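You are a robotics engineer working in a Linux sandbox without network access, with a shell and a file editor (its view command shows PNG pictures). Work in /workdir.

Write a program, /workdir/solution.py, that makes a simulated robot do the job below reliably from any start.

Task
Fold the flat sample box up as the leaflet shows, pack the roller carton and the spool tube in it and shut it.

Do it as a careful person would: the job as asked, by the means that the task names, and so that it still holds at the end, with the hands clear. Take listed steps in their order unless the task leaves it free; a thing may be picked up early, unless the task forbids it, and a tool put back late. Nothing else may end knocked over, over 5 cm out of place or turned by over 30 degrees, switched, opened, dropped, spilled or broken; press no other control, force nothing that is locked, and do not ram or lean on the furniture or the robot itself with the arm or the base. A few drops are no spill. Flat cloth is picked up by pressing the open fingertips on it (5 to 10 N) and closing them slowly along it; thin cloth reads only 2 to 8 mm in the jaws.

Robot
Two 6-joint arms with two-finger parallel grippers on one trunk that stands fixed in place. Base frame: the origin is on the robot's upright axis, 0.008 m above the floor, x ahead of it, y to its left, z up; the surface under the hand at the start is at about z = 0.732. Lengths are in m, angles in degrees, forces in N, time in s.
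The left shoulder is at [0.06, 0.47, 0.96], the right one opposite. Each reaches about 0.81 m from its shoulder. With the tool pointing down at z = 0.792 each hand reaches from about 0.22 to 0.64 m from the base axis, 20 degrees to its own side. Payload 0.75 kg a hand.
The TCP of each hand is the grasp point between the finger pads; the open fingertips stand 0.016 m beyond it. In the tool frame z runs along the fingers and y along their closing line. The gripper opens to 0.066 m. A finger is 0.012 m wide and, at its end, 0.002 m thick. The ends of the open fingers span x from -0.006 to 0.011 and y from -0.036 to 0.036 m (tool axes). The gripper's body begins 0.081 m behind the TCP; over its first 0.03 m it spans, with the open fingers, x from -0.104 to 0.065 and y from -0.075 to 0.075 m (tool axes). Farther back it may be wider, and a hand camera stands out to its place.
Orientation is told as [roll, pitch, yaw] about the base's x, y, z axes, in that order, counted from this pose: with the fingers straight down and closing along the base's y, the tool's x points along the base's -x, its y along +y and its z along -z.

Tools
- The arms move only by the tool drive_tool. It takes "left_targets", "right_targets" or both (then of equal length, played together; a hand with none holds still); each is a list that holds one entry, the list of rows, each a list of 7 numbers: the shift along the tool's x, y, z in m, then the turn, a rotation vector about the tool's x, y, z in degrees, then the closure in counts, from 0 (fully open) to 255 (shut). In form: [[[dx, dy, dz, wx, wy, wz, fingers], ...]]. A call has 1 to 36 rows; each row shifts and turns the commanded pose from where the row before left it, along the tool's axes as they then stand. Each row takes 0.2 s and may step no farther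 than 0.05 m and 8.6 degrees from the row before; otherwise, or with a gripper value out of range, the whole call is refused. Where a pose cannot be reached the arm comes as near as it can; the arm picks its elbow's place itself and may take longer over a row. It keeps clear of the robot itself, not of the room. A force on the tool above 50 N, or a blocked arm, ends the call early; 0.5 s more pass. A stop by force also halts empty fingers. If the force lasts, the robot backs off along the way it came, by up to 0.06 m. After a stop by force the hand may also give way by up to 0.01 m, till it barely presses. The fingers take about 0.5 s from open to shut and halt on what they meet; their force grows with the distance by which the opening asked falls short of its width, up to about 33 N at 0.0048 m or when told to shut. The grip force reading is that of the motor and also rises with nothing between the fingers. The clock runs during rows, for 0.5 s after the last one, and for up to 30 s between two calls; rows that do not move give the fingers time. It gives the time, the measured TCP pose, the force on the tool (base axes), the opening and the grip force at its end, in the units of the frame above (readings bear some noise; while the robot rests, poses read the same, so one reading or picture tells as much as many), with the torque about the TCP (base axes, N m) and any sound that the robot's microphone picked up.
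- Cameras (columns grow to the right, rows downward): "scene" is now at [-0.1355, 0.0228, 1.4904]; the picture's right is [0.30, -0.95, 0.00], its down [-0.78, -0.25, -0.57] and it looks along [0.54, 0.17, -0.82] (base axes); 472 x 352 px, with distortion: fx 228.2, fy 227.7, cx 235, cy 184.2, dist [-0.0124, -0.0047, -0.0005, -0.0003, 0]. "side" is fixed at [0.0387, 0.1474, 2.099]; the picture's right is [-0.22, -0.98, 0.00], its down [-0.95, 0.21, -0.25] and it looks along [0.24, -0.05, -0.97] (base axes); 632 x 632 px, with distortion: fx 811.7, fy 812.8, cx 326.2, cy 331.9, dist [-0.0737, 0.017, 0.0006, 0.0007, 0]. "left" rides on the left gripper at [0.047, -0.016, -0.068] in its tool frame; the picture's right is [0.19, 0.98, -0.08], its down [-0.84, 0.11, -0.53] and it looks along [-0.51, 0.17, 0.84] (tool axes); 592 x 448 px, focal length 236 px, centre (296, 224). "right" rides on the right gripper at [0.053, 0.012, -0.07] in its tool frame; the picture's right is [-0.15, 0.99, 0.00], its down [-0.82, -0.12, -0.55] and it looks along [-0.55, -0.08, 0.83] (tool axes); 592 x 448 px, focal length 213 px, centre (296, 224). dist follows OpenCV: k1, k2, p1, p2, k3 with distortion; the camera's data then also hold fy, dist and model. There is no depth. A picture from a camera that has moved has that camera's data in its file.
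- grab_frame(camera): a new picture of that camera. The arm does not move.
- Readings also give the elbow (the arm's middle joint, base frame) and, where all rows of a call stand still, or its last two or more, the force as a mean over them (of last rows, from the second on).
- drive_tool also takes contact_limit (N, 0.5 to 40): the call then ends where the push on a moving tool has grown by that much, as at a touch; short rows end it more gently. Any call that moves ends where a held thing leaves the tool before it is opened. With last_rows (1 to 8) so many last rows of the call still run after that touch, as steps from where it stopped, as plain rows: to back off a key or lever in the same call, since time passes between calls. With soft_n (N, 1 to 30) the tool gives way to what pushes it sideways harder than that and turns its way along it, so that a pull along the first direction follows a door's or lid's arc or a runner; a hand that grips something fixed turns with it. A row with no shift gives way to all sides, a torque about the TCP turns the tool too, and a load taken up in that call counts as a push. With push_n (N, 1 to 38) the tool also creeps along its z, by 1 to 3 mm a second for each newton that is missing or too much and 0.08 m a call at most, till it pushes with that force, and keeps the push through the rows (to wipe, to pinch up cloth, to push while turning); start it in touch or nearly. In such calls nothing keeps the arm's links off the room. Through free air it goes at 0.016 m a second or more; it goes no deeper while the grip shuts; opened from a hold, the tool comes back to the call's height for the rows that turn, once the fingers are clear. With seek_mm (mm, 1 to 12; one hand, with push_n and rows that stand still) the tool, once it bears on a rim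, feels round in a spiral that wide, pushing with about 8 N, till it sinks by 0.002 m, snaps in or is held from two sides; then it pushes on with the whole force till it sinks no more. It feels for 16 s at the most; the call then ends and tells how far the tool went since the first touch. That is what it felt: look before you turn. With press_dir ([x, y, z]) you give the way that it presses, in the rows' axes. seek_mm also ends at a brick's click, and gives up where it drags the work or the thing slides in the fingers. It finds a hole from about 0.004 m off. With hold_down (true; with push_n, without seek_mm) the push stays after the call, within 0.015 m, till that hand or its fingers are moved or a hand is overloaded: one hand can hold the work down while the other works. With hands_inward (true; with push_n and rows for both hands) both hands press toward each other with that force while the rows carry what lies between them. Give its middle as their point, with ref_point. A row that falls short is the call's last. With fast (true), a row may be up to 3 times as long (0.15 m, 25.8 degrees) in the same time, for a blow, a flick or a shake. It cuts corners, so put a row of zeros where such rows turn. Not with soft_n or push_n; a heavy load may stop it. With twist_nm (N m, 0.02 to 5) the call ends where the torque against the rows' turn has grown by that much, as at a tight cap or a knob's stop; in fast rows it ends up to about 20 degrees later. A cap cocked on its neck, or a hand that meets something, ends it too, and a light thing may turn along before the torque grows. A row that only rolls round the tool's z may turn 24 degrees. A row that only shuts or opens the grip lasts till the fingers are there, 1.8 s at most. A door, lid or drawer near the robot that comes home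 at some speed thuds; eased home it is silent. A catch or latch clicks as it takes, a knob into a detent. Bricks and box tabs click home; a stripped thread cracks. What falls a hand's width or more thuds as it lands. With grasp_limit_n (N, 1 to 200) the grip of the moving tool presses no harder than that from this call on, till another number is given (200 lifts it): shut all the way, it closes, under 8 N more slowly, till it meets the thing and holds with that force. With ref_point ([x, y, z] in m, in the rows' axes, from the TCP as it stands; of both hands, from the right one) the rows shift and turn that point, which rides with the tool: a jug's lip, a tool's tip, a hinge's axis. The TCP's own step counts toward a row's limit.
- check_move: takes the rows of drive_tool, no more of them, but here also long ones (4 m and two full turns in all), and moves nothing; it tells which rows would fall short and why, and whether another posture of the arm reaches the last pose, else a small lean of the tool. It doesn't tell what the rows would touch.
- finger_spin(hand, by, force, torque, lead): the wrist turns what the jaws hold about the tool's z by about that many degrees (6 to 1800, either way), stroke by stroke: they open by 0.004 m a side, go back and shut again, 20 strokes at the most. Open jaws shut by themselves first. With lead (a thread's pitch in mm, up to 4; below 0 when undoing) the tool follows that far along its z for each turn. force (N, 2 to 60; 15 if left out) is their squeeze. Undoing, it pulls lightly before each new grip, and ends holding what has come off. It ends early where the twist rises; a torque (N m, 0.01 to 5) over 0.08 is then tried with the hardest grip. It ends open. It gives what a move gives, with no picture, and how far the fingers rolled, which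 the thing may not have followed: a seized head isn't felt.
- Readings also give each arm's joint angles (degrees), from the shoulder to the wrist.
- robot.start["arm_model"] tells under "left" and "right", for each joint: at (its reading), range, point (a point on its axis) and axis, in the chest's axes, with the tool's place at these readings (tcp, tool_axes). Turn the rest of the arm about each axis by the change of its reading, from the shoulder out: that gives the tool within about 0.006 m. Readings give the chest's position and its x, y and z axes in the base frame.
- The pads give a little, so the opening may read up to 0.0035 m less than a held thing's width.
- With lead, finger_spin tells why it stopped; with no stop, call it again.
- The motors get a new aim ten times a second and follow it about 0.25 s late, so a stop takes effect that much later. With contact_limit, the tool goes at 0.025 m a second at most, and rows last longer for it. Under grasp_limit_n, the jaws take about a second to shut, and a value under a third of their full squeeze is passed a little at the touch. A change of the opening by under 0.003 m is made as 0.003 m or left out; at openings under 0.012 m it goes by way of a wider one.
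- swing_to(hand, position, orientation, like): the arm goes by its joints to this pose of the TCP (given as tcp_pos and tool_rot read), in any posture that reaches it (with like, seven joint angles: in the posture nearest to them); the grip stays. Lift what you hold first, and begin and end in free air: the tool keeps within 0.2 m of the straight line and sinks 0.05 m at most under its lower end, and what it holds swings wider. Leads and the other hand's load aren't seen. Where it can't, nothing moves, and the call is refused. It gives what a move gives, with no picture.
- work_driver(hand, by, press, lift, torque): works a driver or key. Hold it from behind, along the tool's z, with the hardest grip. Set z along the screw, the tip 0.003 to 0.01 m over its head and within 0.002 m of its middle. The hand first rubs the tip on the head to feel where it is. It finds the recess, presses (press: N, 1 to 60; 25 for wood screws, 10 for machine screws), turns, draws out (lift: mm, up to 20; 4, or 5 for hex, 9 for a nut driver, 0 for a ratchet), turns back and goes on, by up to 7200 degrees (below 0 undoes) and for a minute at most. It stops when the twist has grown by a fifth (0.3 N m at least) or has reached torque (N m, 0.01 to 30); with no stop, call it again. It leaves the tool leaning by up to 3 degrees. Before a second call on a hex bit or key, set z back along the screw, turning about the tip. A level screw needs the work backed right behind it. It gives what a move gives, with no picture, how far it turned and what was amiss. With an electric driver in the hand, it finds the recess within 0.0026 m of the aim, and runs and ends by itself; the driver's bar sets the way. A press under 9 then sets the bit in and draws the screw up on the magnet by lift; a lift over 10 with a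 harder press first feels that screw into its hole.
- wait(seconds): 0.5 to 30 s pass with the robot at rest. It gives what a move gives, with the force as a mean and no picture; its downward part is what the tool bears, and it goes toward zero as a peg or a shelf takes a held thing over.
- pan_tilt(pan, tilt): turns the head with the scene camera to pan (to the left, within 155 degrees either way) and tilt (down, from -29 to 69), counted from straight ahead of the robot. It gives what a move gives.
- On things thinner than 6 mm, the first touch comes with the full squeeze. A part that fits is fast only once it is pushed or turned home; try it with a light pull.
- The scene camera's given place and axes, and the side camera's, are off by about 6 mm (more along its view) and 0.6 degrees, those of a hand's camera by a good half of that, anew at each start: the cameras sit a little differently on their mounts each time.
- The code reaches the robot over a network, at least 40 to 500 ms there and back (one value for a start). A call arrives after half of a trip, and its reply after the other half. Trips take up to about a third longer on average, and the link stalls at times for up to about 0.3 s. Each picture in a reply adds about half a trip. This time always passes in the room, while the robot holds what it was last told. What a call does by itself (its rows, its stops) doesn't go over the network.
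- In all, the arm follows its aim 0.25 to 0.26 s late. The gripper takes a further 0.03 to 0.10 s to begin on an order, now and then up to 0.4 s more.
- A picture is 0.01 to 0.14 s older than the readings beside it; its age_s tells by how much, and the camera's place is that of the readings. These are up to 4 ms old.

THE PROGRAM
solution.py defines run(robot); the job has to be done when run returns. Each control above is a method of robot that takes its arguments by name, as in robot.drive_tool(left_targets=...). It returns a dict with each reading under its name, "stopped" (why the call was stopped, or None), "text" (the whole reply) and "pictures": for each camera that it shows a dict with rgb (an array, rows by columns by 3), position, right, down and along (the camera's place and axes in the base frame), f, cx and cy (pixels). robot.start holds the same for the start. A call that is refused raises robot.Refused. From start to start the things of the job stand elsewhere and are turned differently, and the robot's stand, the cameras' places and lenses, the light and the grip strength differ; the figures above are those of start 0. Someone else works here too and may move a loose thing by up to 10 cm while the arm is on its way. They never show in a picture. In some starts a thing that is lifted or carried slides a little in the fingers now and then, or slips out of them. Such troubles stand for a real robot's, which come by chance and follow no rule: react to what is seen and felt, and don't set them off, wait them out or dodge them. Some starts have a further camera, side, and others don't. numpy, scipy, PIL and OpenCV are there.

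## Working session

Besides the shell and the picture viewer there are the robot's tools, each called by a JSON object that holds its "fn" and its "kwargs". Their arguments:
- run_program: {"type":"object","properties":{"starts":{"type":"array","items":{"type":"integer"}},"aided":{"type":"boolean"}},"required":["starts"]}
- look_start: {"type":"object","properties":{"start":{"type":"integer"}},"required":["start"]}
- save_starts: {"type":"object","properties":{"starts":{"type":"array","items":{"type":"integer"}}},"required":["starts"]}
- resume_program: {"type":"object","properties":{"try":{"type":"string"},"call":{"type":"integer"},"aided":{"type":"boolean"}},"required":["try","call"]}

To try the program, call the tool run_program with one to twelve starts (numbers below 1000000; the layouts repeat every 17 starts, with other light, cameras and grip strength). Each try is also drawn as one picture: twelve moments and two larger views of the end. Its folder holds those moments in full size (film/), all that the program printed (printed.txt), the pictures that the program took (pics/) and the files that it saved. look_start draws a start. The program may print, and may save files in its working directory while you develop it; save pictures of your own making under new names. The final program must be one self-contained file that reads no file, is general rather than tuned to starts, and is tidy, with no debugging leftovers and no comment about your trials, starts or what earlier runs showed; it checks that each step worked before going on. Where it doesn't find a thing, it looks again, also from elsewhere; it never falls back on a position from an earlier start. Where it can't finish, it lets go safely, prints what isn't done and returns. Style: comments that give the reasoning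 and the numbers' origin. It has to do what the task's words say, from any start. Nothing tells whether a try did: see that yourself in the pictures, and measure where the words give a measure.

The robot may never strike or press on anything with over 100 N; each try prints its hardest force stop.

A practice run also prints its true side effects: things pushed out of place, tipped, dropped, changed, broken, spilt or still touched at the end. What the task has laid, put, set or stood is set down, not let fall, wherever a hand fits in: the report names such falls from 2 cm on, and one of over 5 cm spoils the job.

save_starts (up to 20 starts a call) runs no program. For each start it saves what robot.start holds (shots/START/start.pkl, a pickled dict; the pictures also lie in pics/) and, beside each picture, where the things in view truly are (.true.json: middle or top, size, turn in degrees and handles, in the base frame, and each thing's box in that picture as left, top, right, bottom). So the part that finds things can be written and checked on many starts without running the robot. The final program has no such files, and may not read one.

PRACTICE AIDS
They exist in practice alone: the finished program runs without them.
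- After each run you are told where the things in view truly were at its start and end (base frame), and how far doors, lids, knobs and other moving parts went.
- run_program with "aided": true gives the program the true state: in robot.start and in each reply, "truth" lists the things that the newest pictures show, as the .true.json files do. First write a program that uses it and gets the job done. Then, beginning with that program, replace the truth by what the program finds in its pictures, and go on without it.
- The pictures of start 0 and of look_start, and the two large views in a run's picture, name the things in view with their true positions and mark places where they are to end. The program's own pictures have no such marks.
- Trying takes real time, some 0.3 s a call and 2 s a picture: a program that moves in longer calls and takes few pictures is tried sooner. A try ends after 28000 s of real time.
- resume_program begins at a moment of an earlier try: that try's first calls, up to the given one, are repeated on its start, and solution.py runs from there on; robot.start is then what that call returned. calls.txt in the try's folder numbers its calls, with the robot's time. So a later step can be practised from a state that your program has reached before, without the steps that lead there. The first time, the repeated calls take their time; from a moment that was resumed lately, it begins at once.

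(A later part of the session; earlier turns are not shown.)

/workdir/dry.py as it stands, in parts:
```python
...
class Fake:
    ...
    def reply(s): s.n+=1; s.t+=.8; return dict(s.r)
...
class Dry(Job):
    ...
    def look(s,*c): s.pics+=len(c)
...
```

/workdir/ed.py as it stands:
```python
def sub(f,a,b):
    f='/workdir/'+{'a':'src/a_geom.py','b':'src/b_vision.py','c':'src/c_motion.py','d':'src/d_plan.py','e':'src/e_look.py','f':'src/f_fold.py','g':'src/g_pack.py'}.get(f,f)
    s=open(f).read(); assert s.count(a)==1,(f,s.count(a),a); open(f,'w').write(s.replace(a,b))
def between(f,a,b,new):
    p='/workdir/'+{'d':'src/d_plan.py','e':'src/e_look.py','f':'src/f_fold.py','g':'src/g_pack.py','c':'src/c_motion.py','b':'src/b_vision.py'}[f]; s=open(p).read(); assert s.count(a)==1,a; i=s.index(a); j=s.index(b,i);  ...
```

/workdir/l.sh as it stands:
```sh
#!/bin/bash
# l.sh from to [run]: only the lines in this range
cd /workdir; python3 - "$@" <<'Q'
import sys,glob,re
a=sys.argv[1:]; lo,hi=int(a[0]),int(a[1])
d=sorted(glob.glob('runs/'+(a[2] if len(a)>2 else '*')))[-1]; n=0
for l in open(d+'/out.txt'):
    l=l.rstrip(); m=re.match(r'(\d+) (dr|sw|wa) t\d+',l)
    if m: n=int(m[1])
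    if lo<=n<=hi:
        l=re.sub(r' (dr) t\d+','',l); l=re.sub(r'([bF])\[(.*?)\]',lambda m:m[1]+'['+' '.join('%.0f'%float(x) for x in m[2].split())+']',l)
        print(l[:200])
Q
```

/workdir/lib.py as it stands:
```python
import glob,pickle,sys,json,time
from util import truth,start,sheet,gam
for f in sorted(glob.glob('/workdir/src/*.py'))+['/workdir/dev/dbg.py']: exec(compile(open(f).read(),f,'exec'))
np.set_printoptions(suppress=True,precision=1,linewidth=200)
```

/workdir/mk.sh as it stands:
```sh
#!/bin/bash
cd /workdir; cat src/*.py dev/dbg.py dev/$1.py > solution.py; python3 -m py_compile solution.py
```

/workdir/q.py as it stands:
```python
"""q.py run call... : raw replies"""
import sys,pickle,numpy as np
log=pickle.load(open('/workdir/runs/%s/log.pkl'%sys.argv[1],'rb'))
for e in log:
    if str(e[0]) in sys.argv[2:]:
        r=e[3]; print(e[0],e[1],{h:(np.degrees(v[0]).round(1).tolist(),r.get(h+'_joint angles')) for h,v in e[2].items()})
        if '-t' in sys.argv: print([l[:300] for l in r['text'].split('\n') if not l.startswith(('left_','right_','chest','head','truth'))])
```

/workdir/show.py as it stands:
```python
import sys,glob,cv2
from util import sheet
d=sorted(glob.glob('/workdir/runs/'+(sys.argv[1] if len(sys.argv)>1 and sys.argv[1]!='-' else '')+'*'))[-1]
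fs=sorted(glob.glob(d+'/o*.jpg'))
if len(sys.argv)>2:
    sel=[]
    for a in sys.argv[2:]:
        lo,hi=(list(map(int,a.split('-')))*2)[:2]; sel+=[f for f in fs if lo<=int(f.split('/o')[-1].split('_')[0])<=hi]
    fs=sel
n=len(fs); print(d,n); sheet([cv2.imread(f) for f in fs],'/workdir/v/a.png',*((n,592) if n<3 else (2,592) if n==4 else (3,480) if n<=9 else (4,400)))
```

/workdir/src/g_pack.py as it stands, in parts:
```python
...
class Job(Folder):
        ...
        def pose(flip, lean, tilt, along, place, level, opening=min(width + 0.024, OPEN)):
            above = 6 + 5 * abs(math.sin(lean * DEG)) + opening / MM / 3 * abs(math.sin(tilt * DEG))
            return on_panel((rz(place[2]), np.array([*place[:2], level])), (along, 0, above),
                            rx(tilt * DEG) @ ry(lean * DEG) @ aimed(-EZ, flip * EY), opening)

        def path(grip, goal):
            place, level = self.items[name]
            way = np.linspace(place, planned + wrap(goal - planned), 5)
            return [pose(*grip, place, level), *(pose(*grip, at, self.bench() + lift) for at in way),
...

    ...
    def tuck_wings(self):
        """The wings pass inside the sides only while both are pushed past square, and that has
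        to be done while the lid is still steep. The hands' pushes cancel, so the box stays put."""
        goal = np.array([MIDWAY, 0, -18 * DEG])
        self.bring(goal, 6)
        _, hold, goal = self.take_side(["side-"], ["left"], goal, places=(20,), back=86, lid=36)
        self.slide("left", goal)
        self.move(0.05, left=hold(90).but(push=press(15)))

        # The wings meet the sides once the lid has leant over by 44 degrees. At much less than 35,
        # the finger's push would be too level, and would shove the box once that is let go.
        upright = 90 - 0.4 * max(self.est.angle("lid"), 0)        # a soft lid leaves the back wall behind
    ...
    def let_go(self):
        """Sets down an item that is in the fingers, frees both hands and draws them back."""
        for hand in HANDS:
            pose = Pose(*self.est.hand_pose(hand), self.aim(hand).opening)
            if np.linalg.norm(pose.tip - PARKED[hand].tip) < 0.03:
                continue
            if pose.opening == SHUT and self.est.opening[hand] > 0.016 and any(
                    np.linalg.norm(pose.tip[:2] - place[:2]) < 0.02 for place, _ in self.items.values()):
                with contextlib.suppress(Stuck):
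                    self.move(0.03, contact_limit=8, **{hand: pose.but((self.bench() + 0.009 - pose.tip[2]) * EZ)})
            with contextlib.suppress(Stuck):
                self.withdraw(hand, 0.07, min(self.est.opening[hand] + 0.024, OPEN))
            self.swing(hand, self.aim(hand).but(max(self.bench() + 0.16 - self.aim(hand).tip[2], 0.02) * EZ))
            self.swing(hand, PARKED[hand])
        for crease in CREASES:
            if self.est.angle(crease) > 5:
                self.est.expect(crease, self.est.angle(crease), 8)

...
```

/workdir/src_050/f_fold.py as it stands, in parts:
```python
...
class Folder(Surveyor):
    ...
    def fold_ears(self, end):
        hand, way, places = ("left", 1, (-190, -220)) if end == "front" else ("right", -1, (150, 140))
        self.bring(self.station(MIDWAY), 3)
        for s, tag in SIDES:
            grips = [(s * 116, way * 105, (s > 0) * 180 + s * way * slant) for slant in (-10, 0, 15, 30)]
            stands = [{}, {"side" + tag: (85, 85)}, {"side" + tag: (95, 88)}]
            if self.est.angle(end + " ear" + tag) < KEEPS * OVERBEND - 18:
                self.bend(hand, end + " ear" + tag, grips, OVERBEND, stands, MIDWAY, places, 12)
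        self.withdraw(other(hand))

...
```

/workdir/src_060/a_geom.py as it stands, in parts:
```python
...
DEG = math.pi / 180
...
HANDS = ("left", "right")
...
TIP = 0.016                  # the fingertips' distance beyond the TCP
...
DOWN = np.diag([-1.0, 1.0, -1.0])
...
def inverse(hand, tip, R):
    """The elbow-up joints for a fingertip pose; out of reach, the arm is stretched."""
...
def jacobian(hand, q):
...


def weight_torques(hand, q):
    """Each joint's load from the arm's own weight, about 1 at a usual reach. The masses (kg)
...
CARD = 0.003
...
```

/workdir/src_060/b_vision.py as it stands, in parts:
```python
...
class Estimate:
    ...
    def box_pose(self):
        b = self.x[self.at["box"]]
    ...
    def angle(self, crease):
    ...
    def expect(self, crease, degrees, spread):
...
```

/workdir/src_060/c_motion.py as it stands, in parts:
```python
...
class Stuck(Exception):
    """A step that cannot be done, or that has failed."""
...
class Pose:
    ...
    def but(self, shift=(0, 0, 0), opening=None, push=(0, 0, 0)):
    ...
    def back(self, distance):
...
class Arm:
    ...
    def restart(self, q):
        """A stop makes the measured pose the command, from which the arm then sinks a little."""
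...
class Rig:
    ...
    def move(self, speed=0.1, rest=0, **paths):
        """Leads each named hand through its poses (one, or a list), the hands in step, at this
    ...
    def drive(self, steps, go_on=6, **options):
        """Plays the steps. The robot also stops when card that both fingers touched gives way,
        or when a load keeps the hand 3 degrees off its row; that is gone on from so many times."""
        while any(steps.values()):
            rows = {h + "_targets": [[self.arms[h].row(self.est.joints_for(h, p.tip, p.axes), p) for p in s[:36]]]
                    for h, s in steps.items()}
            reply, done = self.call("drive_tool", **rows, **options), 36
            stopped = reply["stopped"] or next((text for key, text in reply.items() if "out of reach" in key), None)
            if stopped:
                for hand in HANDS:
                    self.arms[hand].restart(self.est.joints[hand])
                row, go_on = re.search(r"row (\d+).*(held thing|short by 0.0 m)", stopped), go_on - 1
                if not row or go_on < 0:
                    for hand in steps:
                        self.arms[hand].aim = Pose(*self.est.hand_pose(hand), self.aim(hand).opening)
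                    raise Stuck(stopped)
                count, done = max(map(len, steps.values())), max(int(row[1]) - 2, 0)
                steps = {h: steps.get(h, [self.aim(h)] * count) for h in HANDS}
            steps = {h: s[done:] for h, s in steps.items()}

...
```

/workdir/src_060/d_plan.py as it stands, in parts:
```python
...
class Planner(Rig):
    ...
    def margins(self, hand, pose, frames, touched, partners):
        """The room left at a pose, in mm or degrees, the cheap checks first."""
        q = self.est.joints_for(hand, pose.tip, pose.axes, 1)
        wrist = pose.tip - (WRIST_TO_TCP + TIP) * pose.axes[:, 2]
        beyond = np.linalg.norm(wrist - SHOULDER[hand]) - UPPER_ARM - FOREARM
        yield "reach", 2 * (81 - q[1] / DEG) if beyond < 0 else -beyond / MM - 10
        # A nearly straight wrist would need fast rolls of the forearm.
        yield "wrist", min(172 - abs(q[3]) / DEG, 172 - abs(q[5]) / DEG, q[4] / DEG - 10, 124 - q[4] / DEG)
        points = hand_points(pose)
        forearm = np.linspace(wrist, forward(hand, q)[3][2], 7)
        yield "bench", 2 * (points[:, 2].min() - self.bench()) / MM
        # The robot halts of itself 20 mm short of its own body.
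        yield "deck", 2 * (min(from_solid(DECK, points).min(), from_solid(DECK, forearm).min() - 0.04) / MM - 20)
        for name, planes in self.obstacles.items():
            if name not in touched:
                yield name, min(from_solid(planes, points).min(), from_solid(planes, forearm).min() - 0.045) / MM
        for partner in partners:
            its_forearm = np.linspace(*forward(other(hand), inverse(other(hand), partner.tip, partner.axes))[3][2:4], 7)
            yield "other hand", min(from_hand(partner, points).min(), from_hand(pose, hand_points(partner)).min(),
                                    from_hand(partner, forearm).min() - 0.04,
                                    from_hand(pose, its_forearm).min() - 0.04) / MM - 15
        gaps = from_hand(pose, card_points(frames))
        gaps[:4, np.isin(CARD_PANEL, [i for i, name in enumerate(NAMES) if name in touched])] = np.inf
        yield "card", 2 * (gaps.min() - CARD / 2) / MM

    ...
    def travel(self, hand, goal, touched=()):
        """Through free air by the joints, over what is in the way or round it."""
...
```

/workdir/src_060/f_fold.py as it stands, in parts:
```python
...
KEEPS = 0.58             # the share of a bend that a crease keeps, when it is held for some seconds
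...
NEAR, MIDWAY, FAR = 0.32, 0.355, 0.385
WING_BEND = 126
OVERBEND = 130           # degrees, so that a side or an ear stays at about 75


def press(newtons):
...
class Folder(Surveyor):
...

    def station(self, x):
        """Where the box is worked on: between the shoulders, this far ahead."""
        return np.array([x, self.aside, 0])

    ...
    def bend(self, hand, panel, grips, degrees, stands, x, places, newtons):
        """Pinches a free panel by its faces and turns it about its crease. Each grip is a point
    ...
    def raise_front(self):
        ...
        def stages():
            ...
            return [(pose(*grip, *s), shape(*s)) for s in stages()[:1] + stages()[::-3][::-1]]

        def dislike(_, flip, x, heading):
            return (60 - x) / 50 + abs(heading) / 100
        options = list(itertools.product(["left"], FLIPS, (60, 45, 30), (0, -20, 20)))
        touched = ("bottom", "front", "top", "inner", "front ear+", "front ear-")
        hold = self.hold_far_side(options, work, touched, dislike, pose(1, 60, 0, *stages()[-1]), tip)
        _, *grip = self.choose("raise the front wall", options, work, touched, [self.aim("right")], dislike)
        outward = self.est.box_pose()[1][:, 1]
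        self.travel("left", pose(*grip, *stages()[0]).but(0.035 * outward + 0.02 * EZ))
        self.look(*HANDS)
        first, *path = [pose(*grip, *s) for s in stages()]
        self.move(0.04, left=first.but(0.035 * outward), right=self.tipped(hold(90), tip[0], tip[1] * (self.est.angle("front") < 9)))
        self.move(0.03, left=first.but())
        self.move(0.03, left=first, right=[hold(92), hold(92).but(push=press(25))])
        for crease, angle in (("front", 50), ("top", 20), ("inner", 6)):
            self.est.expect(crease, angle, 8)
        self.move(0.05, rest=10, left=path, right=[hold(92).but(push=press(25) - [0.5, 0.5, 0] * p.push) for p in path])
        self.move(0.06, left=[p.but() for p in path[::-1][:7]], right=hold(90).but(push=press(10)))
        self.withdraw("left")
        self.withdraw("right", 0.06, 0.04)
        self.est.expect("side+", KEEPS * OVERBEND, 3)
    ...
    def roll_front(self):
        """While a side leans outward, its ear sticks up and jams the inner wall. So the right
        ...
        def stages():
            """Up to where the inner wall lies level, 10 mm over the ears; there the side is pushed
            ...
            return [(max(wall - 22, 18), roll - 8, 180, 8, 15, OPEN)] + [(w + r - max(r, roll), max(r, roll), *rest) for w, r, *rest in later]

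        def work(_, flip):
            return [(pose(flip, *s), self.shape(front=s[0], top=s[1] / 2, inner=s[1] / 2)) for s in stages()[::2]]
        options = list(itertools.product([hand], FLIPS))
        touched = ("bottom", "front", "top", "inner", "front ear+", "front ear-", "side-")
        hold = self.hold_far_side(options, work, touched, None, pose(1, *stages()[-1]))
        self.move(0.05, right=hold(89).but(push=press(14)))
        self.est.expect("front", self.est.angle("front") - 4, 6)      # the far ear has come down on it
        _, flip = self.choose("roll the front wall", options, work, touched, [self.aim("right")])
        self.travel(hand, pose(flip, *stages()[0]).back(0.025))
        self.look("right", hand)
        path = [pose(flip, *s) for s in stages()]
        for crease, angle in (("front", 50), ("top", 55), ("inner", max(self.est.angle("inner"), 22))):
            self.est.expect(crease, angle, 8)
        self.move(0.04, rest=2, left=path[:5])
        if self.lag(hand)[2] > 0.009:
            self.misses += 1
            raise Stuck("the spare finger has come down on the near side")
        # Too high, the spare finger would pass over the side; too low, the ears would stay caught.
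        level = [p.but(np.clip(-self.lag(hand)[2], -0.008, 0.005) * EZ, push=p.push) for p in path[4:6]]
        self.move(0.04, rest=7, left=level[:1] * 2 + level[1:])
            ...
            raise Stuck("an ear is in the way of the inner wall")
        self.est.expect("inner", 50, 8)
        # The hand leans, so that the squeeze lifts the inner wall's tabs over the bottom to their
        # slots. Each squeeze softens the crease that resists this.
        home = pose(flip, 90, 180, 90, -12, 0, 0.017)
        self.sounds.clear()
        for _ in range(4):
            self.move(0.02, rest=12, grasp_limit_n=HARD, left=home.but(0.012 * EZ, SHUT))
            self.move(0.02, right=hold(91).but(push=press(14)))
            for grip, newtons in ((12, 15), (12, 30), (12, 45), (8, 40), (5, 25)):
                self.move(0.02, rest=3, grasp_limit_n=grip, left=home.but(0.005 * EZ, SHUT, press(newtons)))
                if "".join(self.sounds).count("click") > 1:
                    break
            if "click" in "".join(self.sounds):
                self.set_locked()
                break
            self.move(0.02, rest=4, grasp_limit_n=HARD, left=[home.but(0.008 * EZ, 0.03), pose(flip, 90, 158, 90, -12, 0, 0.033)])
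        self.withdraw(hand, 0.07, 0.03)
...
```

```bash
cd /workdir && sed -n 1,130p src/a_geom.py
```

```text
import contextlib
import functools
import itertools
import math
import re

import cv2
import numpy as np
from scipy.ndimage import map_coordinates
from scipy.spatial import ConvexHull
from scipy.spatial.transform import Rotation

MM = 0.001
DEG = math.pi / 180
EX, EY, EZ = np.eye(3)
HANDS = ("left", "right")


# ---------------------------------------------------------------- rotations

def unit(v):
    v = np.asarray(v, float)
    return v / np.linalg.norm(v, axis=-1, keepdims=True)


def rot(v):
    return cv2.Rodrigues(np.asarray(v, float))[0]


def rotvec(R):
    return Rotation.from_matrix(R).as_rotvec()


def rx(a):
    return rot([a, 0, 0])


def ry(a):
    return rot([0, a, 0])


def rz(a):
    return rot([0, 0, a])


def aimed(along, closing):
    """Tool axes from the way that the fingers point and the way that they close."""
    x = unit(np.cross(closing, along))
    return np.column_stack([x, np.cross(unit(along), x), unit(along)])


def wrap(a):
    return (a + math.pi) % (2 * math.pi) - math.pi


# ---------------------------------------------------------------- the robot

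# Link lengths and shoulders are those of robot.start["arm_model"].
UPPER_ARM, FOREARM, WRIST_TO_TCP = 0.3059, 0.3, 0.1997
TIP = 0.016                  # the fingertips' distance beyond the TCP
SHOULDER = {"left": np.array([0.06, 0.47, 0.96]), "right": np.array([0.06, -0.47, 0.96])}
DOWN = np.diag([-1.0, 1.0, -1.0])


def forward(hand, q):
    """Fingertip position, tool axes, joint axes and points on them. The joints are waist,
    upper arm from upright, elbow from straight, forearm roll, wrist bend and tool roll."""
    waist = rz(q[0])
    fore = waist @ ry(q[1] + q[2])
    shoulder = SHOULDER[hand]
    elbow = shoulder + UPPER_ARM * (waist @ ry(q[1]))[:, 2]
    wrist = elbow + FOREARM * fore[:, 2]
    rolled = fore @ rz(q[3])
    R = rolled @ ry(q[4]) @ rz(q[5])
    axes = np.array([EZ, waist[:, 1], waist[:, 1], fore[:, 2], rolled[:, 1], R[:, 2]])
    points = np.array([shoulder, shoulder, elbow, wrist, wrist, wrist])
    return wrist + (WRIST_TO_TCP + TIP) * R[:, 2], R, axes, points


def inverse(hand, tip, R):
    """The elbow-up joints for a fingertip pose; out of reach, the arm is stretched."""
    w = tip - (WRIST_TO_TCP + TIP) * R[:, 2] - SHOULDER[hand]
    d = min(np.linalg.norm(w), UPPER_ARM + FOREARM - 1e-6)
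    waist = math.atan2(w[1], w[0])
    lean = math.atan2(math.hypot(w[0], w[1]), w[2])
    upper = lean - math.acos((UPPER_ARM ** 2 + d * d - FOREARM ** 2) / (2 * UPPER_ARM * d))
    fore = lean + math.acos((FOREARM ** 2 + d * d - UPPER_ARM ** 2) / (2 * FOREARM * d))
    M = (rz(waist) @ ry(fore)).T @ R
    return np.array([waist, upper, fore - upper, math.atan2(M[1, 2], M[0, 2]),
                     math.acos(np.clip(M[2, 2], -1, 1)), math.atan2(M[2, 1], -M[2, 0])])


def jacobian(hand, q):
    tip, _, axes, points = forward(hand, q)
    return np.vstack([np.cross(axes, tip - points).T, axes.T])


def weight_torques(hand, q):
    """Each joint's load from the arm's own weight, about 1 at a usual reach. The masses (kg)
    are those of a light arm; only their pattern matters, as the give is fitted."""
    _, R, axes, points = forward(hand, q)
    shoulder, elbow, wrist = points[1:4]
    masses = [(0.8, 0.3 * shoulder + 0.7 * elbow, 2), (0.75, (elbow + wrist) / 2, 3),
              (0.9, wrist + 0.095 * R[:, 2] - 0.011 * R[:, 0], 6)]
    torques = np.zeros(6)
    for mass, middle, joints in masses:
        torques[:joints] += 9.81 * mass * np.cross(middle - points, axes)[:joints, 2]
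    return torques / [1, 6, 3, 1, 1, 0.2]


def solid(corners):
    """A convex body as its half spaces."""
    return np.unique(ConvexHull(corners).equations.round(6), axis=0)


def brick(x, y, z):
    return np.array([[a, b, c] for a in x for b in y for c in z]) * MM


def finger_end(side, opening):
    """The corners of a finger's last 30 mm, fitted to its outline in the hands' own cameras."""
    corners = np.vstack([brick((-1.8, 8.6), (0, side * 1.3), (0,)),
                         brick((-10.3, 15), (side * 2.2, side * 13.9), (-30,))])
    return corners + [0, side * opening / 2, 0]


def hand_parts(opening):
    """Corners of the hand's convex parts, from the fingertips in tool axes, as measured in
    pictures of one hand taken by the other: two tapered fingers and their roots, the rail, the
    housing on -x, the camera bracket on +x, and the wrist."""
```

```bash
cd /workdir && cat > t39.py <<'E'
from lib import *
import os
log=pickle.load(open('runs/060_start56/log.pkl','rb'))
for e in log:
    if e[0] in (414,416,418,419,420,421,422,423) or (430<e[0]<446 and e[1]=='drive_tool'):
        r=e[3]
        for h in HANDS:
            R = Rotation.from_euler("xyz", r[h + "_tool_rot"], degrees=True).as_matrix() @ DOWN
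            q=inverse(h, r[h + "_tcp_pos"] + TIP * R[:, 2], R)
            if weight_torques(h,q)[1]<1.3: continue
            F=np.array(r[h+'_force']); T=np.array(r[h+'_torque'])+np.cross(-TIP*R[:,2],F)
            print(e[0],h,'load %.2f'%weight_torques(h,q)[1],'tau',jacobian(h,q).T@np.r_[F,T],'lag',(q-e[2][h][0])/DEG)
# all runs: shoulder lag against load
rows=[]
for d in sorted(glob.glob('runs/0[56]*')):
    if not os.path.exists(d+'/log.pkl'): continue
    for e in pickle.load(open(d+'/log.pkl','rb')):
        if e[1]!='drive_tool': continue
        r=e[3]
        for h in HANDS:
            R = Rotation.from_euler("xyz", r[h + "_tool_rot"], degrees=True).as_matrix() @ DOWN
            q=inverse(h, r[h + "_tcp_pos"] + TIP * R[:, 2], R); l=weight_torques(h,q)[1]
            if l>1.6 and e[2][h][2][1]<0: rows.append((l,(q-e[2][h][0])[1]/DEG,d[5:],e[0],h))
rows.sort(reverse=True)
for r in rows[:25]: print('%.2f %.1f'%r[:2],*r[2:])
E
python3 t39.py
```

```text
414 right load 1.56 tau [ 0.1 -0.6  0.5 -0.   0.4 -0. ] lag [ 0.1 -0.4  2.4  0.7 -0.2 -1. ]
416 right load 1.75 tau [ 0.3 -0.7  0.6 -0.   0.6 -0. ] lag [-0.1  0.4  1.6  0.4 -0.7 -0.6]
418 right load 1.75 tau [ 0.6 -0.3  0.8 -0.1  0.7 -0. ] lag [-0.1 -0.   2.  -0.  -0.3 -0.3]
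419 right load 1.76 tau [-0.4 -0.   0.5 -0.1  0.3 -0. ] lag [ 0.   0.2  1.4 -0.4 -0.1  0.4]
420 right load 1.74 tau [-1.1  2.2 -2.3 -0.1 -2.6 -0.1] lag [ 0.   7.2  0.7 -0.6 -0.5 -0.4]
421 right load 1.71 tau [ 0.5  2.4  2.5 -0.1  1.2 -0. ] lag [ -28.7   11.9  -12.2   70.5  -35.4 -127.9]
422 right load 1.72 tau [ 0.2  1.6  2.  -0.1  1.1  0. ] lag [-0.8  0.8 -0.5  1.   0.9 -0.4]
423 right load 1.57 tau [-0.6  0.8 -0.7 -0.  -0.5 -0. ] lag [-0.6  2.1 -1.   2.6  0.4 -2. ]
431 left load 1.59 tau [ 0.4  0.2  1.3 -0.2  1.  -0. ] lag [-0.1  0.6  0.7 -0.2  0.5 -0.2]
434 right load 1.56 tau [ 0.4 -0.1  0.7 -0.   0.6 -0. ] lag [-0.1  0.1  1.3  0.1  0.2 -0.4]
436 right load 1.73 tau [-0.   0.1  1.2 -0.1  0.9  0. ] lag [-0.2  0.5  0.8  0.2  0.2 -0.5]
438 right load 1.74 tau [ 0.4 -0.3  0.8  0.   0.7 -0. ] lag [-0.1  0.2  1.2 -0.5  0.2  0.3]
439 right load 1.74 tau [ 0.1 -0.2  1.1 -0.   0.9  0. ] lag [-0.   0.3  1.1 -0.2  0.2  0.2]
440 right load 1.72 tau [-0.1  3.9  2.2 -0.1  0.5  0. ] lag [-0.1  3.1  1.  -0.1  0.2  0. ]
441 right load 1.56 tau [-0.3  1.6  2.2  0.5  1.1 -0. ] lag [-0.1  0.4  1.5  0.4 -0.7 -0.2]
442 right load 1.59 tau [-1.1 -1.1  0.8 -0.2  1.4 -0.1] lag [-0.   0.4  0.6  0.   0.3 -0.5]
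443 right load 1.53 tau [ 0.   0.8 -0.5 -0.1 -0.8  0. ] lag [-0.1  2.4 -0.5  0.1  0.1 -0. ]
444 right load 1.42 tau [-0.3  0.9  0.5 -0.2 -0.  -0. ] lag [ 0.2  2.   0.9 -0.4 -0.1  0.4]
1.74 3.2 058_start39 424 right
1.74 7.2 060_start56 420 right
1.74 2.9 060_start53 31 left
1.73 4.1 050_start5 356 right
1.73 3.7 050_start5 394 right
1.72 1.7 057_start24 386 left
1.72 3.1 060_start56 440 right
1.72 2.0 057_start36 25 left
1.71 2.8 050_start19 29 left
1.70 2.9 057_start11 37 right
1.70 2.9 050_start11 37 right
1.70 3.0 058_start11 37 right
1.69 2.5 050_start5 376 right
1.69 2.5 050_start19 436 left
1.69 3.0 057_start26 37 left
1.69 2.8 050_start26 37 left
1.68 1.9 050_start5 55 left
1.68 1.7 050_start26 415 left
1.67 3.1 059_start42 37 left
1.67 1.9 050_start10 370 left
1.67 1.3 058_start10 150 right
1.67 3.4 060_start42 37 left
1.67 2.5 050_start31 83 left
1.67 1.3 050_start10 131 right
1.66 1.3 058_start24 147 right
```

```bash
cd /workdir && cat t34.py; cat dryall.sh; sed -n 1,60p dry.py; sed -n 256,332p src/f_fold.py
```

```text
"""t34.py ckfile : dry-run the shut step from a checkpoint for several goals"""
import sys
ck=sys.argv[1]; goals=eval(sys.argv[2]); sys.argv=['dry.py','-v']
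exec(open('dry.py').read())
exec(open('dev/dbg.py').read().split('CLASSES =')[1].split('def checkpoint')[0].join(['CLASSES =','']))
for g in goals:
    c=pickle.load(open('ck/%s.pkl'%ck,'rb')); job=dev_unpack(c[3]); job.__class__=Dry; job.k=12
    job.robot=Fake(int(ck.split('_')[1][5:])%17)
    for h in HANDS: job.swing(h,PARKED[h])
    GOAL=[g[0],g[1],g[2]*DEG]; print(g)
    try: job.tuck_wings(); job.tuck_flap()
    except Stuck as e: print(e)
#!/bin/bash
cd /workdir; (timeout 570 python3 dry.py 0 1 2 3 4 5 6 7 > v/d1.txt 2>&1 & timeout 570 python3 dry.py 8 9 10 11 12 13 14 15 16 > v/d2.txt 2>&1; wait); cat v/d1.txt v/d2.txt | cut -c1-130 | awk '/START/{s=$2; next} /calls/{next} {print s ":" $0}'
"""dry.py start... : kinematic dry run; things are found in the start's own scene picture, creases go as expected"""
import sys,glob,pickle,time,traceback
src=''.join(open(f).read() for f in sorted(glob.glob('/workdir/src/*.py')))
open('/workdir/v/dry_src.py','w').write(src); exec(compile(src,'/workdir/v/dry_src.py','exec'))
from util import truth
V='-v' in sys.argv
class Fake:
    class Refused(Exception): pass
    def __init__(s,i):
        s.start=pickle.load(open('/workdir/shots/%d/start.pkl'%i,'rb')); s.r={k:v for k,v in s.start.items() if k not in('pictures','truth')}; s.r['stopped']=None; s.r['heard']='click'; s.n=0; s.t=0; s.width=CARD
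    def reply(s): s.n+=1; s.t+=.8; return dict(s.r)
    def swing_to(s,hand,position,orientation,like): s.r[hand+'_tcp_pos']=position; s.r[hand+'_tool_rot']=orientation; return s.reply()
    def wait(s,seconds): s.t+=seconds; return s.reply()
    def pan_tilt(s,**k): return s.reply()
    def drive_tool(s,**k):
        assert len({len(k[h+'_targets'][0]) for h in HANDS if h+'_targets' in k})==1
        for h in HANDS:
            if h+'_targets' not in k: continue
            p=np.array(s.r[h+'_tcp_pos']); R=Rotation.from_euler('xyz',s.r[h+'_tool_rot'],degrees=True).as_matrix()@DOWN
            for row in k[h+'_targets'][0]:
                if np.linalg.norm(row[:3])>.05 or np.linalg.norm(row[3:6])>8.6: raise s.Refused('row %.3f %.1f'%(np.linalg.norm(row[:3]),np.linalg.norm(row[3:6])))
                p=p+R@row[:3]; R=R@rot(np.array(row[3:6])*DEG)
            s.t+=.2*len(k[h+'_targets'][0])
            s.r[h+'_tcp_pos']=p.tolist(); s.r[h+'_tool_rot']=Rotation.from_matrix(R@DOWN).as_euler('xyz',degrees=True).tolist()
            s.r[h+'_gripper_width']=max(OPEN*(1-row[6]/255),.05 if getattr(s,'lev',0) and row[6]<250 else s.width)
        return s.reply()
class Dry(Job):
    pics=0
    def choose_station(s):
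        import os
        Job.choose_station(s)
        if 'ST' in os.environ: s.aside=eval(os.environ['ST'])
    def lag(s,h): return 0*Job.lag(s,h)
    def slide(s,hand,place):
        if V: print('  ',s.k,'slide',hand,(place/[MM,MM,DEG]).round())
        s.slides+=' %d'%s.k; Job.slide(s,hand,place)
    slides=''
    def view(s,c): s.pics+=1
    def look(s,*c): s.pics+=len(c)
    def try_fit(s,v,least=0): return 1
    def make_out(s,v): return True
    def match_silhouettes(s,*a): pass
    def find_item(s,n,v): return True
    def calibrate(s,hand,ways):
        s.take_turn(hand)
        for way in ways:
            middle,axes=s.est.box_pose(); s.go_and_view(hand,middle+axes[:,1]*(.04 if hand=='left' else -.07),*way); s.pics+=1
    def lever(s,*a):
        s.robot.lev=True
        try: return Job.lever(s,*a)
        finally: s.robot.lev=False
    def carry(s,name,*a):
        s.robot.width=ITEMS[name][1]
        try: Job.carry(s,name,*a)
        finally: s.robot.width=CARD
    def survey(s):
        pic=Picture('scene',s.robot.start['pictures']['scene']); s.est.attach(pic); view=View(pic,s.est)
        assert s.find_box(view,range(-180,180,6)) and Job.try_fit(s,[view])
        view=View(pic,s.est)
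        foot,_=view.find_outline(view.pic.light/0.4,functools.partial(rim,LEAFLET,10),s.bench(),range(-90,91,6))
        clear of the other hand's work. Gives a function for that pose."""
        def pose(y, yaw, lean):
            return on_panel(self.est.frames()["bottom"], (x, y, 1.5 + 5 * abs(math.sin(lean * DEG))),
                            rz(yaw * DEG) @ ry(lean * DEG) @ DOWN, 0.04)
        flat = [n for n in NAMES if all(frames[n][0][2, 2] > 0.98 for _, frames in work)]
        work = [work[0], work[len(work) // 2], work[-1]]
        _, *hold = self.choose(
            "hold the box down", itertools.product([hand], places, range(0, 360, 15), (0, -15, 15, -25, 25, -35, 35)),
            lambda _, *hold: [(pose(*hold), frames) for _, frames in work], flat, [p for p, _ in work],
            lambda _, y, yaw, lean: abs(lean) / 300 + places.index(y) / 10)
        return functools.partial(pose, *hold)

    def bend(self, hand, panel, grips, degrees, stands, x, places, newtons):
        """Pinches a free panel by its faces and turns it about its crease. Each grip is a point
        of the flat blank (mm) and the heading in which the fingers come to it. To gain room,
        the hand may also move a crease below: a stand gives its first and last angle."""
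        def shape(stand, share):
            spans = {**stand, panel: (None, degrees)}
            return self.shape(**{c: b + (1 - share) * ((a or self.est.angle(c)) - b) for c, (a, b) in spans.items()})

        def pose(flip, grip, frames, opening=SHUT):
            """A light pull along the lid keeps that straight."""
            return on_panel(frames[panel], (*grip[:2], 0), aimed(rz(grip[2] * DEG) @ EX, flip * EZ),
                            opening).but(push=-4 * hangs_on(panel, "lid") * frames["lid"][0][:, 1])

        def astride(flip, grip, stand, back):
            axes = pose(flip, grip, shape(stand, 0)).axes
            return Pose(pose(flip, grip, self.shape()).tip - back * axes[:, 2], axes, 0.03)

        def path(_, flip, grip, stand):
            shapes = [shape(stand, share) for share in np.linspace(0, 1, 6)]
            return [(astride(flip, grip, stand, 0.04), self.shape())] + [(pose(flip, grip, s, CARD), s) for s in shapes]

        def dislike(_, flip, grip, stand):
            return 0.18 * stands.index(stand)
        options, holder = list(itertools.product([hand], FLIPS, grips, stands)), other(hand)
        way = self.arrange("bend the " + panel, x, options, path, (panel,), dislike)
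        if self.aim(holder).push.any():
            bearable = self.risk(hand, path(*way), (panel,)) + dislike(*way) + 0.35
            if self.safest(options, path, (panel,), [self.aim(holder)], dislike, bearable)[0] is None:
                self.withdraw(holder, 0.07)
        if not self.aim(holder).push.any():
            down = self.holding_down(holder, places, path(*way))
            self.take_turn(holder)
            self.travel(holder, down().back(0.06))
            self.look(holder)
            self.bear_down(holder, down(), newtons)
        _, *hold, stand = self.choose("bend the " + panel, options, path, (panel,), [self.aim(holder)], dislike)
        self.travel(hand, astride(*hold, stand, 0.04))
        self.look(hand)
        self.move(0.05, **{hand: astride(*hold, stand, 0)})
        self.pinch(hand, pose(*hold, shape(stand, 0)).but())
        self.move(0.06, **{hand: [pose(*hold, shape(stand, share)) for share in np.linspace(0, 1, 13)[1:]]})
        # A crease that is bent back comes forward again by 12 degrees at most.
        eased = {c: (b, a or np.clip(self.est.angle(c), KEEPS * b, b + 12)) for c, (a, b) in stand.items()}
        eased[panel] = (degrees, max(KEEPS * degrees + 3, self.est.angle(panel)))
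        for crease, (_, rest) in eased.items():
            if "side" not in crease:
                self.est.expect(crease, rest - 2, 8 if crease == panel else 5)
        self.call("wait", seconds=6)
        self.move(0.06, **{hand: [pose(*hold, self.shape(**{c: a + k * (b - a) for c, (a, b) in eased.items()}))
                                  for k in np.linspace(0.2, 1, 5)]})
        self.withdraw(hand, opening=0.024)
        self.inspect(hand, 0.6 * PANELS[panel][1][1] / MM)
        self.require(**{panel: KEEPS * degrees - 18})

    def fold_ears(self, end):
        """The back ears are bent farther: if they stand short of square, the rising back wall
        catches under their lower corners."""
        hand, way, places, degrees = ("left", 1, (-190, -220), OVERBEND) if end == "front" else ("right", -1, (150, 140), 145)
        self.bring(self.station(MIDWAY), 3)
        for s, tag in SIDES:
            grips = [(s * 116, way * 105, (s > 0) * 180 + s * way * slant) for slant in (-10, 0, 15, 30)]
            stands = [{}, {"side" + tag: (85, 85)}, {"side" + tag: (95, 88)}]
            if self.est.angle(end + " ear" + tag) < KEEPS * degrees - 18:
                self.bend(hand, end + " ear" + tag, grips, degrees, stands, MIDWAY, places, 12)
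        self.withdraw(other(hand))
```

```bash
cd /workdir && ./l.sh 240 266 060_start37 | uniq -w 12| cut -c1-170; python3 show.py 060_start37 263-265; cat t37.py | head -30
```

```text
240 L b[26 173 41] e[0.0 0.9 -3.6] F[-2 1 1] w56.4
   fit left 0.86 [-2.9 1.9 -1.1] 0.2
   fit right 0.76 [-2.8 1.9 -1.2] 0.2
243 L b[27 173 23] e[0.6 1.0 -1.4] F[-2 1 2] w56.4 R b[88 -28 26] e[1.0 -2.9 -3.5] F[6 4 -2] w1.9 box [370 -9 767] 0 t6
244 L b[27 139 22] e[0.5 1.7 -1.8] F[-2 2 3] w56.4
245 L b[26 135 23] e[-0.7 -1.8 -1.2] F[-2 1 0] w56.8 R b[88 -31 9] e[1.5 -7.4 -5.8] F[-2 1 14] w2.1 box [371 -10 751] -1 t0 front=9 inner=5 top=6
246 L b[27 31 69] e[-0.9 -1.1 0.8] F[-3 8 5] w36.3 R b[88 -32 9] e[1.8 -8.9 -6.3] F[-1 -6 15] w2.1  front=91 fe+=100 fe-=111 inner=12 side+=91 top=51
247 L b[29 106 72] e[0.6 1.0 -1.2] F[-0 0 -0] w35.7 R b[87 -32 9] e[0.9 -8.9 -6.2] F[-3 -3 5] w1.9  front=49 fe+=87 fe-=76 inner=2 top=26
248 L b[41 139 106] e[-0.2 0.6 -3.0] F[3 -2 -2] w35.7
249 R b[85 -44 70] e[-1.8 -0.1 -1.7] F[4 4 -2] w39.9  fe+=76 side+=74
250 R b[-167 -296 227] e[1.3 -1.8 -0.8] F[2 2 1] w65.9
251 L b[4 95 217] e[-1.7 1.0 -2.7] F[1 -1 -2] w65.5
   fit left 0.71 [-2.1 4.0 0.8] 0.7 inner=6(1) top=21(25)
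   fit scene 0.83 [-2.0 3.9 0.8] 0.7 inner=6(1) top=21(25)
   fit left 0.71 [-1.9 3.7 0.8] 0.8
   fit scene 0.82 [-1.8 3.7 0.8] 0.7
   fit left 0.47 [-0.7 4.2 0.8] 0.4 front=62(48) inner=7(1)
   fit scene 0.65 [-1.1 3.9 0.8] 0.4 front=61(48) inner=8(1)
   fit left 0.41 [-0.8 3.9 0.8] 0.5 front=9(48) inner=6(1) top=21(25)
   fit scene 0.65 [-0.9 3.6 0.8] 0.4 front=10(48) inner=6(1) top=21(25)
   fit left 0.65 [-0.8 3.9 0.8] 0.4 front=86(48) top=15(25)
   fit scene 0.72 [-1.0 3.8 0.8] 0.4 front=86(48) top=14(25)
   fit left 0.71 [-2.0 4.2 0.8] 0.7 side-=59(71)
   fit scene 0.80 [-1.8 3.8 0.8] 0.7 inner=6(1) side-=61(71)
254 wa t599
CHECKPOINT 7 060_start37 254 t599
STEP 7 roll the front wall over into its slots
  plan take a side right 1 side+ -1 -20 -10 | other hand=4 0s
255 L b[-92 464 226] e[-1.5 -1.2 -1.8] F[2 -0 1] w65.5
256 R b[93 -26 67] e[0.0 -2.8 -0.4] F[-4 -4 -0] w36.9
   fit right 0.89 [-2.1 3.6 0.7] 0.7 inner=6(1) side-=61(71)
258 R b[94 -26 13] e[1.2 -2.3 1.2] F[-0 0 1] w36.9
259 R b[90 -27 16] e[3.6 -3.7 0.9] F[7 6 -1] w2.5 box [372 -10 753] -1 t1 front=29 side+=85
260 R b[133 -57 16] e[-5.0 2.6 0.2] F[-6 -5 3] w2.3 box [417 -34 752] -5 t1 front=26
261 R b[85 -25 13] e[-1.4 -1.3 -2.6] F[-1 0 5] w2.3
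  plan roll the front wall left -1 | other hand=3 0s
262 L b[-88 159 67] e[0.7 0.4 -2.0] F[-2 2 1] w65.5
   fit right 0.60 [-2.7 0.8 0.8] 1.0 front=45(24) inner=6(1) side-=61(71)
   fit left 0.57 [-2.3 5.1 0.7] 0.3 front=46(24) side-=64(71)
   fit scene 0.87 [-1.8 3.0 0.7] 0.9 front=29(24) inner=6(1) side-=61(71) top=21(25)
266 L b[-83 30 34] e[-2.1 3.0 -7.2] F[0 -0 1] w65.5  front=17 side+=88
/workdir/runs/060_start37 3
import pickle,sys,glob,re,numpy as np
for d in sorted(sum([glob.glob('runs/%s_*'%r) for r in sys.argv[1:]],[])):
    L=open(d+'/out.txt').read().split('\n'); k=[i for i,l in enumerate(L) if 'plan roll the' in l]
    if not k: continue
    log=pickle.load(open(d+'/log.pkl','rb'))
    M=[(i,l) for i,l in enumerate(L) if i>k[0] and re.match(r'\d+ dr t\d+ L',l)]
    a={}
    for e in log:
        if e[0]<=int(M[0][1].split()[0]): a.update({t['name'][16:]:t['now'] for t in e[3].get('truth',[]) if 'now' in t})
    g=lambda l:re.search(r'b\[.*?\] e\[.*?\]',l)[0]
    print(d[5:].replace('start',''),'side-=%.0f fe-=%.0f'%(a['right side'],a['right front ear']),g(M[1][1]),g(M[2][1]),'|',L[M[1][0]-1][12:60])
```

View /workdir/v/a.png

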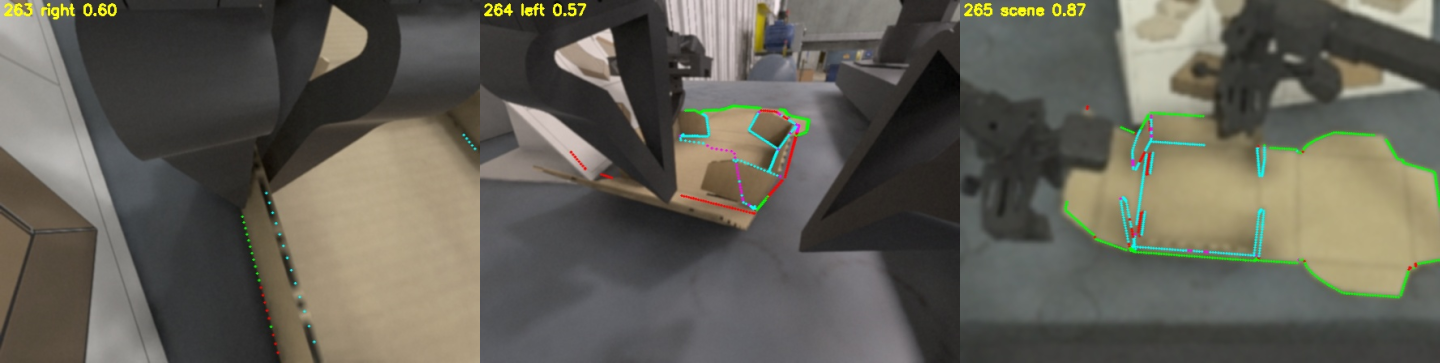

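```bash
cd /workdir && for d in runs/059_* runs/060_*; do echo -n "${d#runs/} "; grep -A22 -m1 "plan roll the" $d/out.txt | grep " dr t" | sed -n 6p | grep -o "w[0-9.]*" | head -1 | tr '\n' ' '; grep -A14 -m1 "STEP 7" $d/out.txt | grep " dr t" | grep -o " front=[0-9]*" | tr '\n' ' '; echo; done; for c in 380 383 384; do python3 q.py 060_start42 $c | cut -c1-330; done; python3 q.py 060_start42 383 -t | cut -c1-900
```

```text
059_start10 w10.4  front=91 
059_start13 w10.7  front=46  front=91 
059_start35 w10.6  front=91 
059_start37 w17.5  front=35  front=32  front=28  front=80 
059_start40 w10.3  front=91 
059_start42 w11.1  front=91 
059_start46 w10.8  front=91 
059_start50 w10.9  front=91 
060_start10 w10.7  front=91 
060_start35 w10.8  front=91 
060_start37 w4.6  front=29  front=26  front=17 
060_start42 w11.1  front=91 
060_start51 w20.8  front=46  front=91 
060_start52 w10.5  front=46  front=91 
060_start53 w10.5  front=46  front=91 
060_start56 w17.2  front=91 
380 drive_tool {'left': ([-50.2, 68.7, 46.6, -10.6, 56.8, -134.6], [49.9, 56.4, 0.0, 56.4, 11.3, 56.6, 135.2]), 'right': ([33.2, 24.2, 69.3, 9.9, 83.9, 33.8], [33.0, 14.6, 0.0, 80.3, 9.8, 83.8, 33.6])}
383 drive_tool {'left': ([-50.2, 68.7, 46.6, -10.6, 56.8, -134.6], [49.9, 56.4, 0.0, 56.4, 11.3, 56.6, 135.1]), 'right': ([-21.6, -49.8, 148.4, 53.5, 68.1, 153.3], [-19.1, -58.4, 0.0, 156.3, 51.0, 69.1, 145.7])}
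384 drive_tool {'left': ([-48.8, 55.8, 50.3, -11.4, 61.7, -134.3], [49.3, 49.2, 0.0, 61.8, 10.8, 62.0, 133.7]), 'right': ([-19.2, -47.1, 145.1, 51.0, 69.3, 145.8], [-19.1, -58.4, 0.0, 156.3, 51.0, 69.1, 145.7])}
383 drive_tool {'left': ([-50.2, 68.7, 46.6, -10.6, 56.8, -134.6], [49.9, 56.4, 0.0, 56.4, 11.3, 56.6, 135.1]), 'right': ([-21.6, -49.8, 148.4, 53.5, 68.1, 153.3], [-19.1, -58.4, 0.0, 156.3, 51.0, 69.1, 145.7])}
['t: 876.9', "right hand out of reach, approached as far as the arm can: row 35 (row 35: the arm would meet the robot's body; short by 0.004 m and 4.0 degrees)", "right joints allow a turn about the tool's z of: [30.0, -320.0]"]
```

```bash
cd /workdir && cat > e1.py <<'E'
from ed import *
sub('c','''                for hand in HANDS:
                    self.arms[hand].restart(self.est.joints[hand])''','''                halted = HANDS if reply["stopped"] else list(steps)
                for hand in halted:
                    self.arms[hand].restart(self.est.joints[hand])''')
sub('c','* count) for h in HANDS}','* count) for h in halted}')
sub('d','''        # A nearly straight wrist''','''        yield "elbow", 2 * (140 - q[2] / DEG)       # folded tighter, the arm meets itself
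        # A nearly straight wrist''')
sub('f','''        """The back ears are bent farther: if they stand short of square, the rising back wall
        catches under their lower corners."""
        hand, way, places, degrees = ("left", 1, (-190, -220), OVERBEND) if end == "front" else ("right", -1, (150, 140), 145)''',
'''        hand, way, places = ("left", 1, (-190, -220)) if end == "front" else ("right", -1, (150, 140))''')
sub('f','''< KEEPS * degrees - 18:
                self.bend(hand, end + " ear" + tag, grips, degrees,''','''< KEEPS * EAR_BEND - 18:
                self.bend(hand, end + " ear" + tag, grips, EAR_BEND,''')
sub('f','''WING_BEND = 126
OVERBEND = 130           # degrees, so that a side or an ear stays at about 75
''','''OVERBEND = 130           # degrees, so that a side stays at about 75
EAR_BEND = 145           # an ear must stay near square, or its lower corner catches on the wall
WING_BEND = 126          # a wing must stay short of square, as its spring holds the lid shut
''')
sub('f','''    def station(self, x):
        """Where the box is worked on: between the shoulders, this far ahead."""
        return np.array([x, self.aside, 0])''','''    def station(self, x, yaw=0):
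        """Where the box is worked on: between the shoulders, this far ahead."""
        return np.array([x, self.aside, yaw * DEG])''')
sub('f','''        self.est.expect("front", self.est.angle("front") - 4, 6)      # the far ear has come down on it''',
'''        self.est.expect("front", self.est.angle("front") - 3, 9)      # the far ear may have come down on it''')
sub('f','''        self.travel(hand, pose(flip, *stages()[0]).back(0.025))
        self.look("right", hand)
        path = [pose(flip, *s) for s in stages()]
''','''        outward = self.est.box_pose()[1][:, 1]
        self.travel(hand, pose(flip, *stages()[0]).back(0.025).but(0.012 * outward))
        self.look("scene", "right", hand)
        path = [pose(flip, *s) for s in stages()]
        path[0] = path[0].but(np.interp(self.est.angle("front"), (25, 45), (0.014, 0)) * outward)
''')
sub('f','''            self.move(0.02, right=hold(91).but(push=press(14)))
''','''            if self.est.opening[hand] < 2.4 * CARD:          # wall, ear and inner wall make three layers
                self.est.expect("front", 30, 15)
                raise Stuck("the fingers have missed the front wall")
            self.move(0.02, right=hold(91).but(push=press(14)))
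''')
sub('g','goal = np.array([MIDWAY, 0, -18 * DEG])','goal = self.station(MIDWAY, -18)')
sub('dry.py','def look(s,*c):','def look(s,*c,doubt=0):')
sub('dry.py','''    def carry(s,name,*a):''','''    def roll_front(s):
        s.robot.width=0.009
        try: Job.roll_front(s)
        finally: s.robot.width=CARD
    def carry(s,name,*a):''')
E
python3 e1.py; timeout 500 python3 dry.py -v 5 | grep -v "move the.*| *0s\|look from" | cut -c1-140 | tail -52
```

```text
   3 slide right [355.  40.   0.]
   4  take a side right 1 side+ -1 0 -30 | 1s
   4 slide right [307.  -8.  -4.]
   4  bend the back ear+ right 1 (116, -105, 165) {} | card=14 0s
   4  hold the box down left 150 90 0 | 0s
   4  bend the back ear+ right 1 (116, -105, 165) {} | card=14 0s
   4  take a side left 1 side+ 1 0 10 | 0s
   4 slide left [355.  40.   0.]
   4  bend the back ear- right 1 (-116, -105, 15) {'side-': (95, 88)} | card=12 0s
   4  hold the box down left 150 60 25 | 0s
   4  bend the back ear- right 1 (-116, -105, 15) {'side-': (95, 88)} | card=12 0s
   5  bend the front ear+ left -1 (116, 105, 195) {} | card=14 0s
   5  hold the box down right -190 0 0 | 0s
   5  bend the front ear+ left -1 (116, 105, 195) {} | card=14 0s
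   5  bend the front ear- left -1 (-116, 105, -30) {'side-': (95, 88)} | 0s
   5  bend the front ear- left -1 (-116, 105, 0) {'side-': (95, 88)} | card=5 0s
   6  take a side right 1 side+ -1 -20 -20 | other hand=-5 0s
   6 slide right [355.  40.   0.]
   6  raise the front wall left 1 30 -20 | other hand=8 0s
   7  take a side right 1 side+ -1 -20 -20 | reach=6 other hand=4 0s
   7 slide right [409.  16. -16.]
   7  roll the front wall left -1 | wrist=5 0s
   7  press the front wall left 1 0 | 0s
   8  take a side left 1 side- 1 0 10 | 0s
   8 slide left [361.  70.  -0.]
   8  raise the back right 1 -10 -40 | elbow=9 0s
   8  hold the box down left -10 90 35 | wrist=14 1s
   9  bend the wing+ right 1 (106, -228, 115) {} | leaflet=10 card=10 0s
   9  hold the box down left 10 75 0 | 0s
   9  bend the wing+ right 1 (106, -228, 115) {} | leaflet=10 card=10 0s
   9  take a side left 1 side+ 1 0 10 | 0s
   9 slide left [397.  64.  -4.]
   9  bend the wing- right -1 (-106, -228, 55) {} | deck=5 0s
   9  hold the box down left 10 90 15 | 0s
   9  bend the wing- right -1 (-106, -228, 55) {} | deck=5 0s
   9  take a side left 1 side- 1 0 0 | 0s
   9 slide left [397.  28.   8.]
   9  bend the flap right 1 (-22.0, -280, 70) {'back': (None, 50), 'lid': (None, 0)} | 0s
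   9  hold the box down left 10 90 15 | other hand=9 1s
   9  bend the flap right 1 (-22.0, -280, 70) {'back': (None, 45), 'lid': (None, 0)} | 0s
   9  take a side left 1 side- 1 0 0 | 0s
   9 slide left [385.  -0.  -5.]
   9  press the front wall left 1 0 | 0s
   10  carry the roller carton right (1, -45, 0, 0) 0 0 | reach=4 wrist=6 deck=13 card=1 0s
   11  carry the spool tube left (-1, 15, 0, 0) 0 3.142 | roller carton=10 card=14 0s
   12  take a side left 1 side- -1 20 -45 | card=14 0s
   12 slide left [355.  40. -18.]
   12  raise the lid right 1 55 | 0s
   12  reach the near wing left -1 5 | 0s
   12  tuck the flap in left 1 -15 | wrist=15 other hand=12 0s
   12  back the box right 1 50 | 0s
   calls 318 pics 133 t 1075 cpu 40 station 0.04  2 3 4 4 6 7 8 9 9 9 12
```

```bash
cd /workdir && sed -i 's/2 \* (140 - q\[2\] \/ DEG)/2 * (144 - q[2] \/ DEG)/' src/d_plan.py && grep -h "plan bend the front ear-" runs/060_*/out.txt | cut -c1-110 | sort | uniq -c; ./dryall.sh | grep -v "other hand=-[25] 0s"
```

```text
      8   plan bend the front ear- left -1 (-116, 105, -15) {'side-': (95, 88)} |  0s
      2   plan bend the front ear- left -1 (-116, 105, 0) {'side-': (95, 88)} |  0s
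      6   plan bend the front ear- left 1 (-116, 105, 0) {'side-': (85, 85)} |  0s
11:   1 NO ROOM carry the roller carton right (-1, 45, -10, 22) 41 3.142 | reach=-48 3s
11:   1  move the right hand right 0.15 0.08 | reach=-3 0s
```

```bash
cd /workdir && ./mk.sh full; cp -r src src_061
```

```text
(no output)
```

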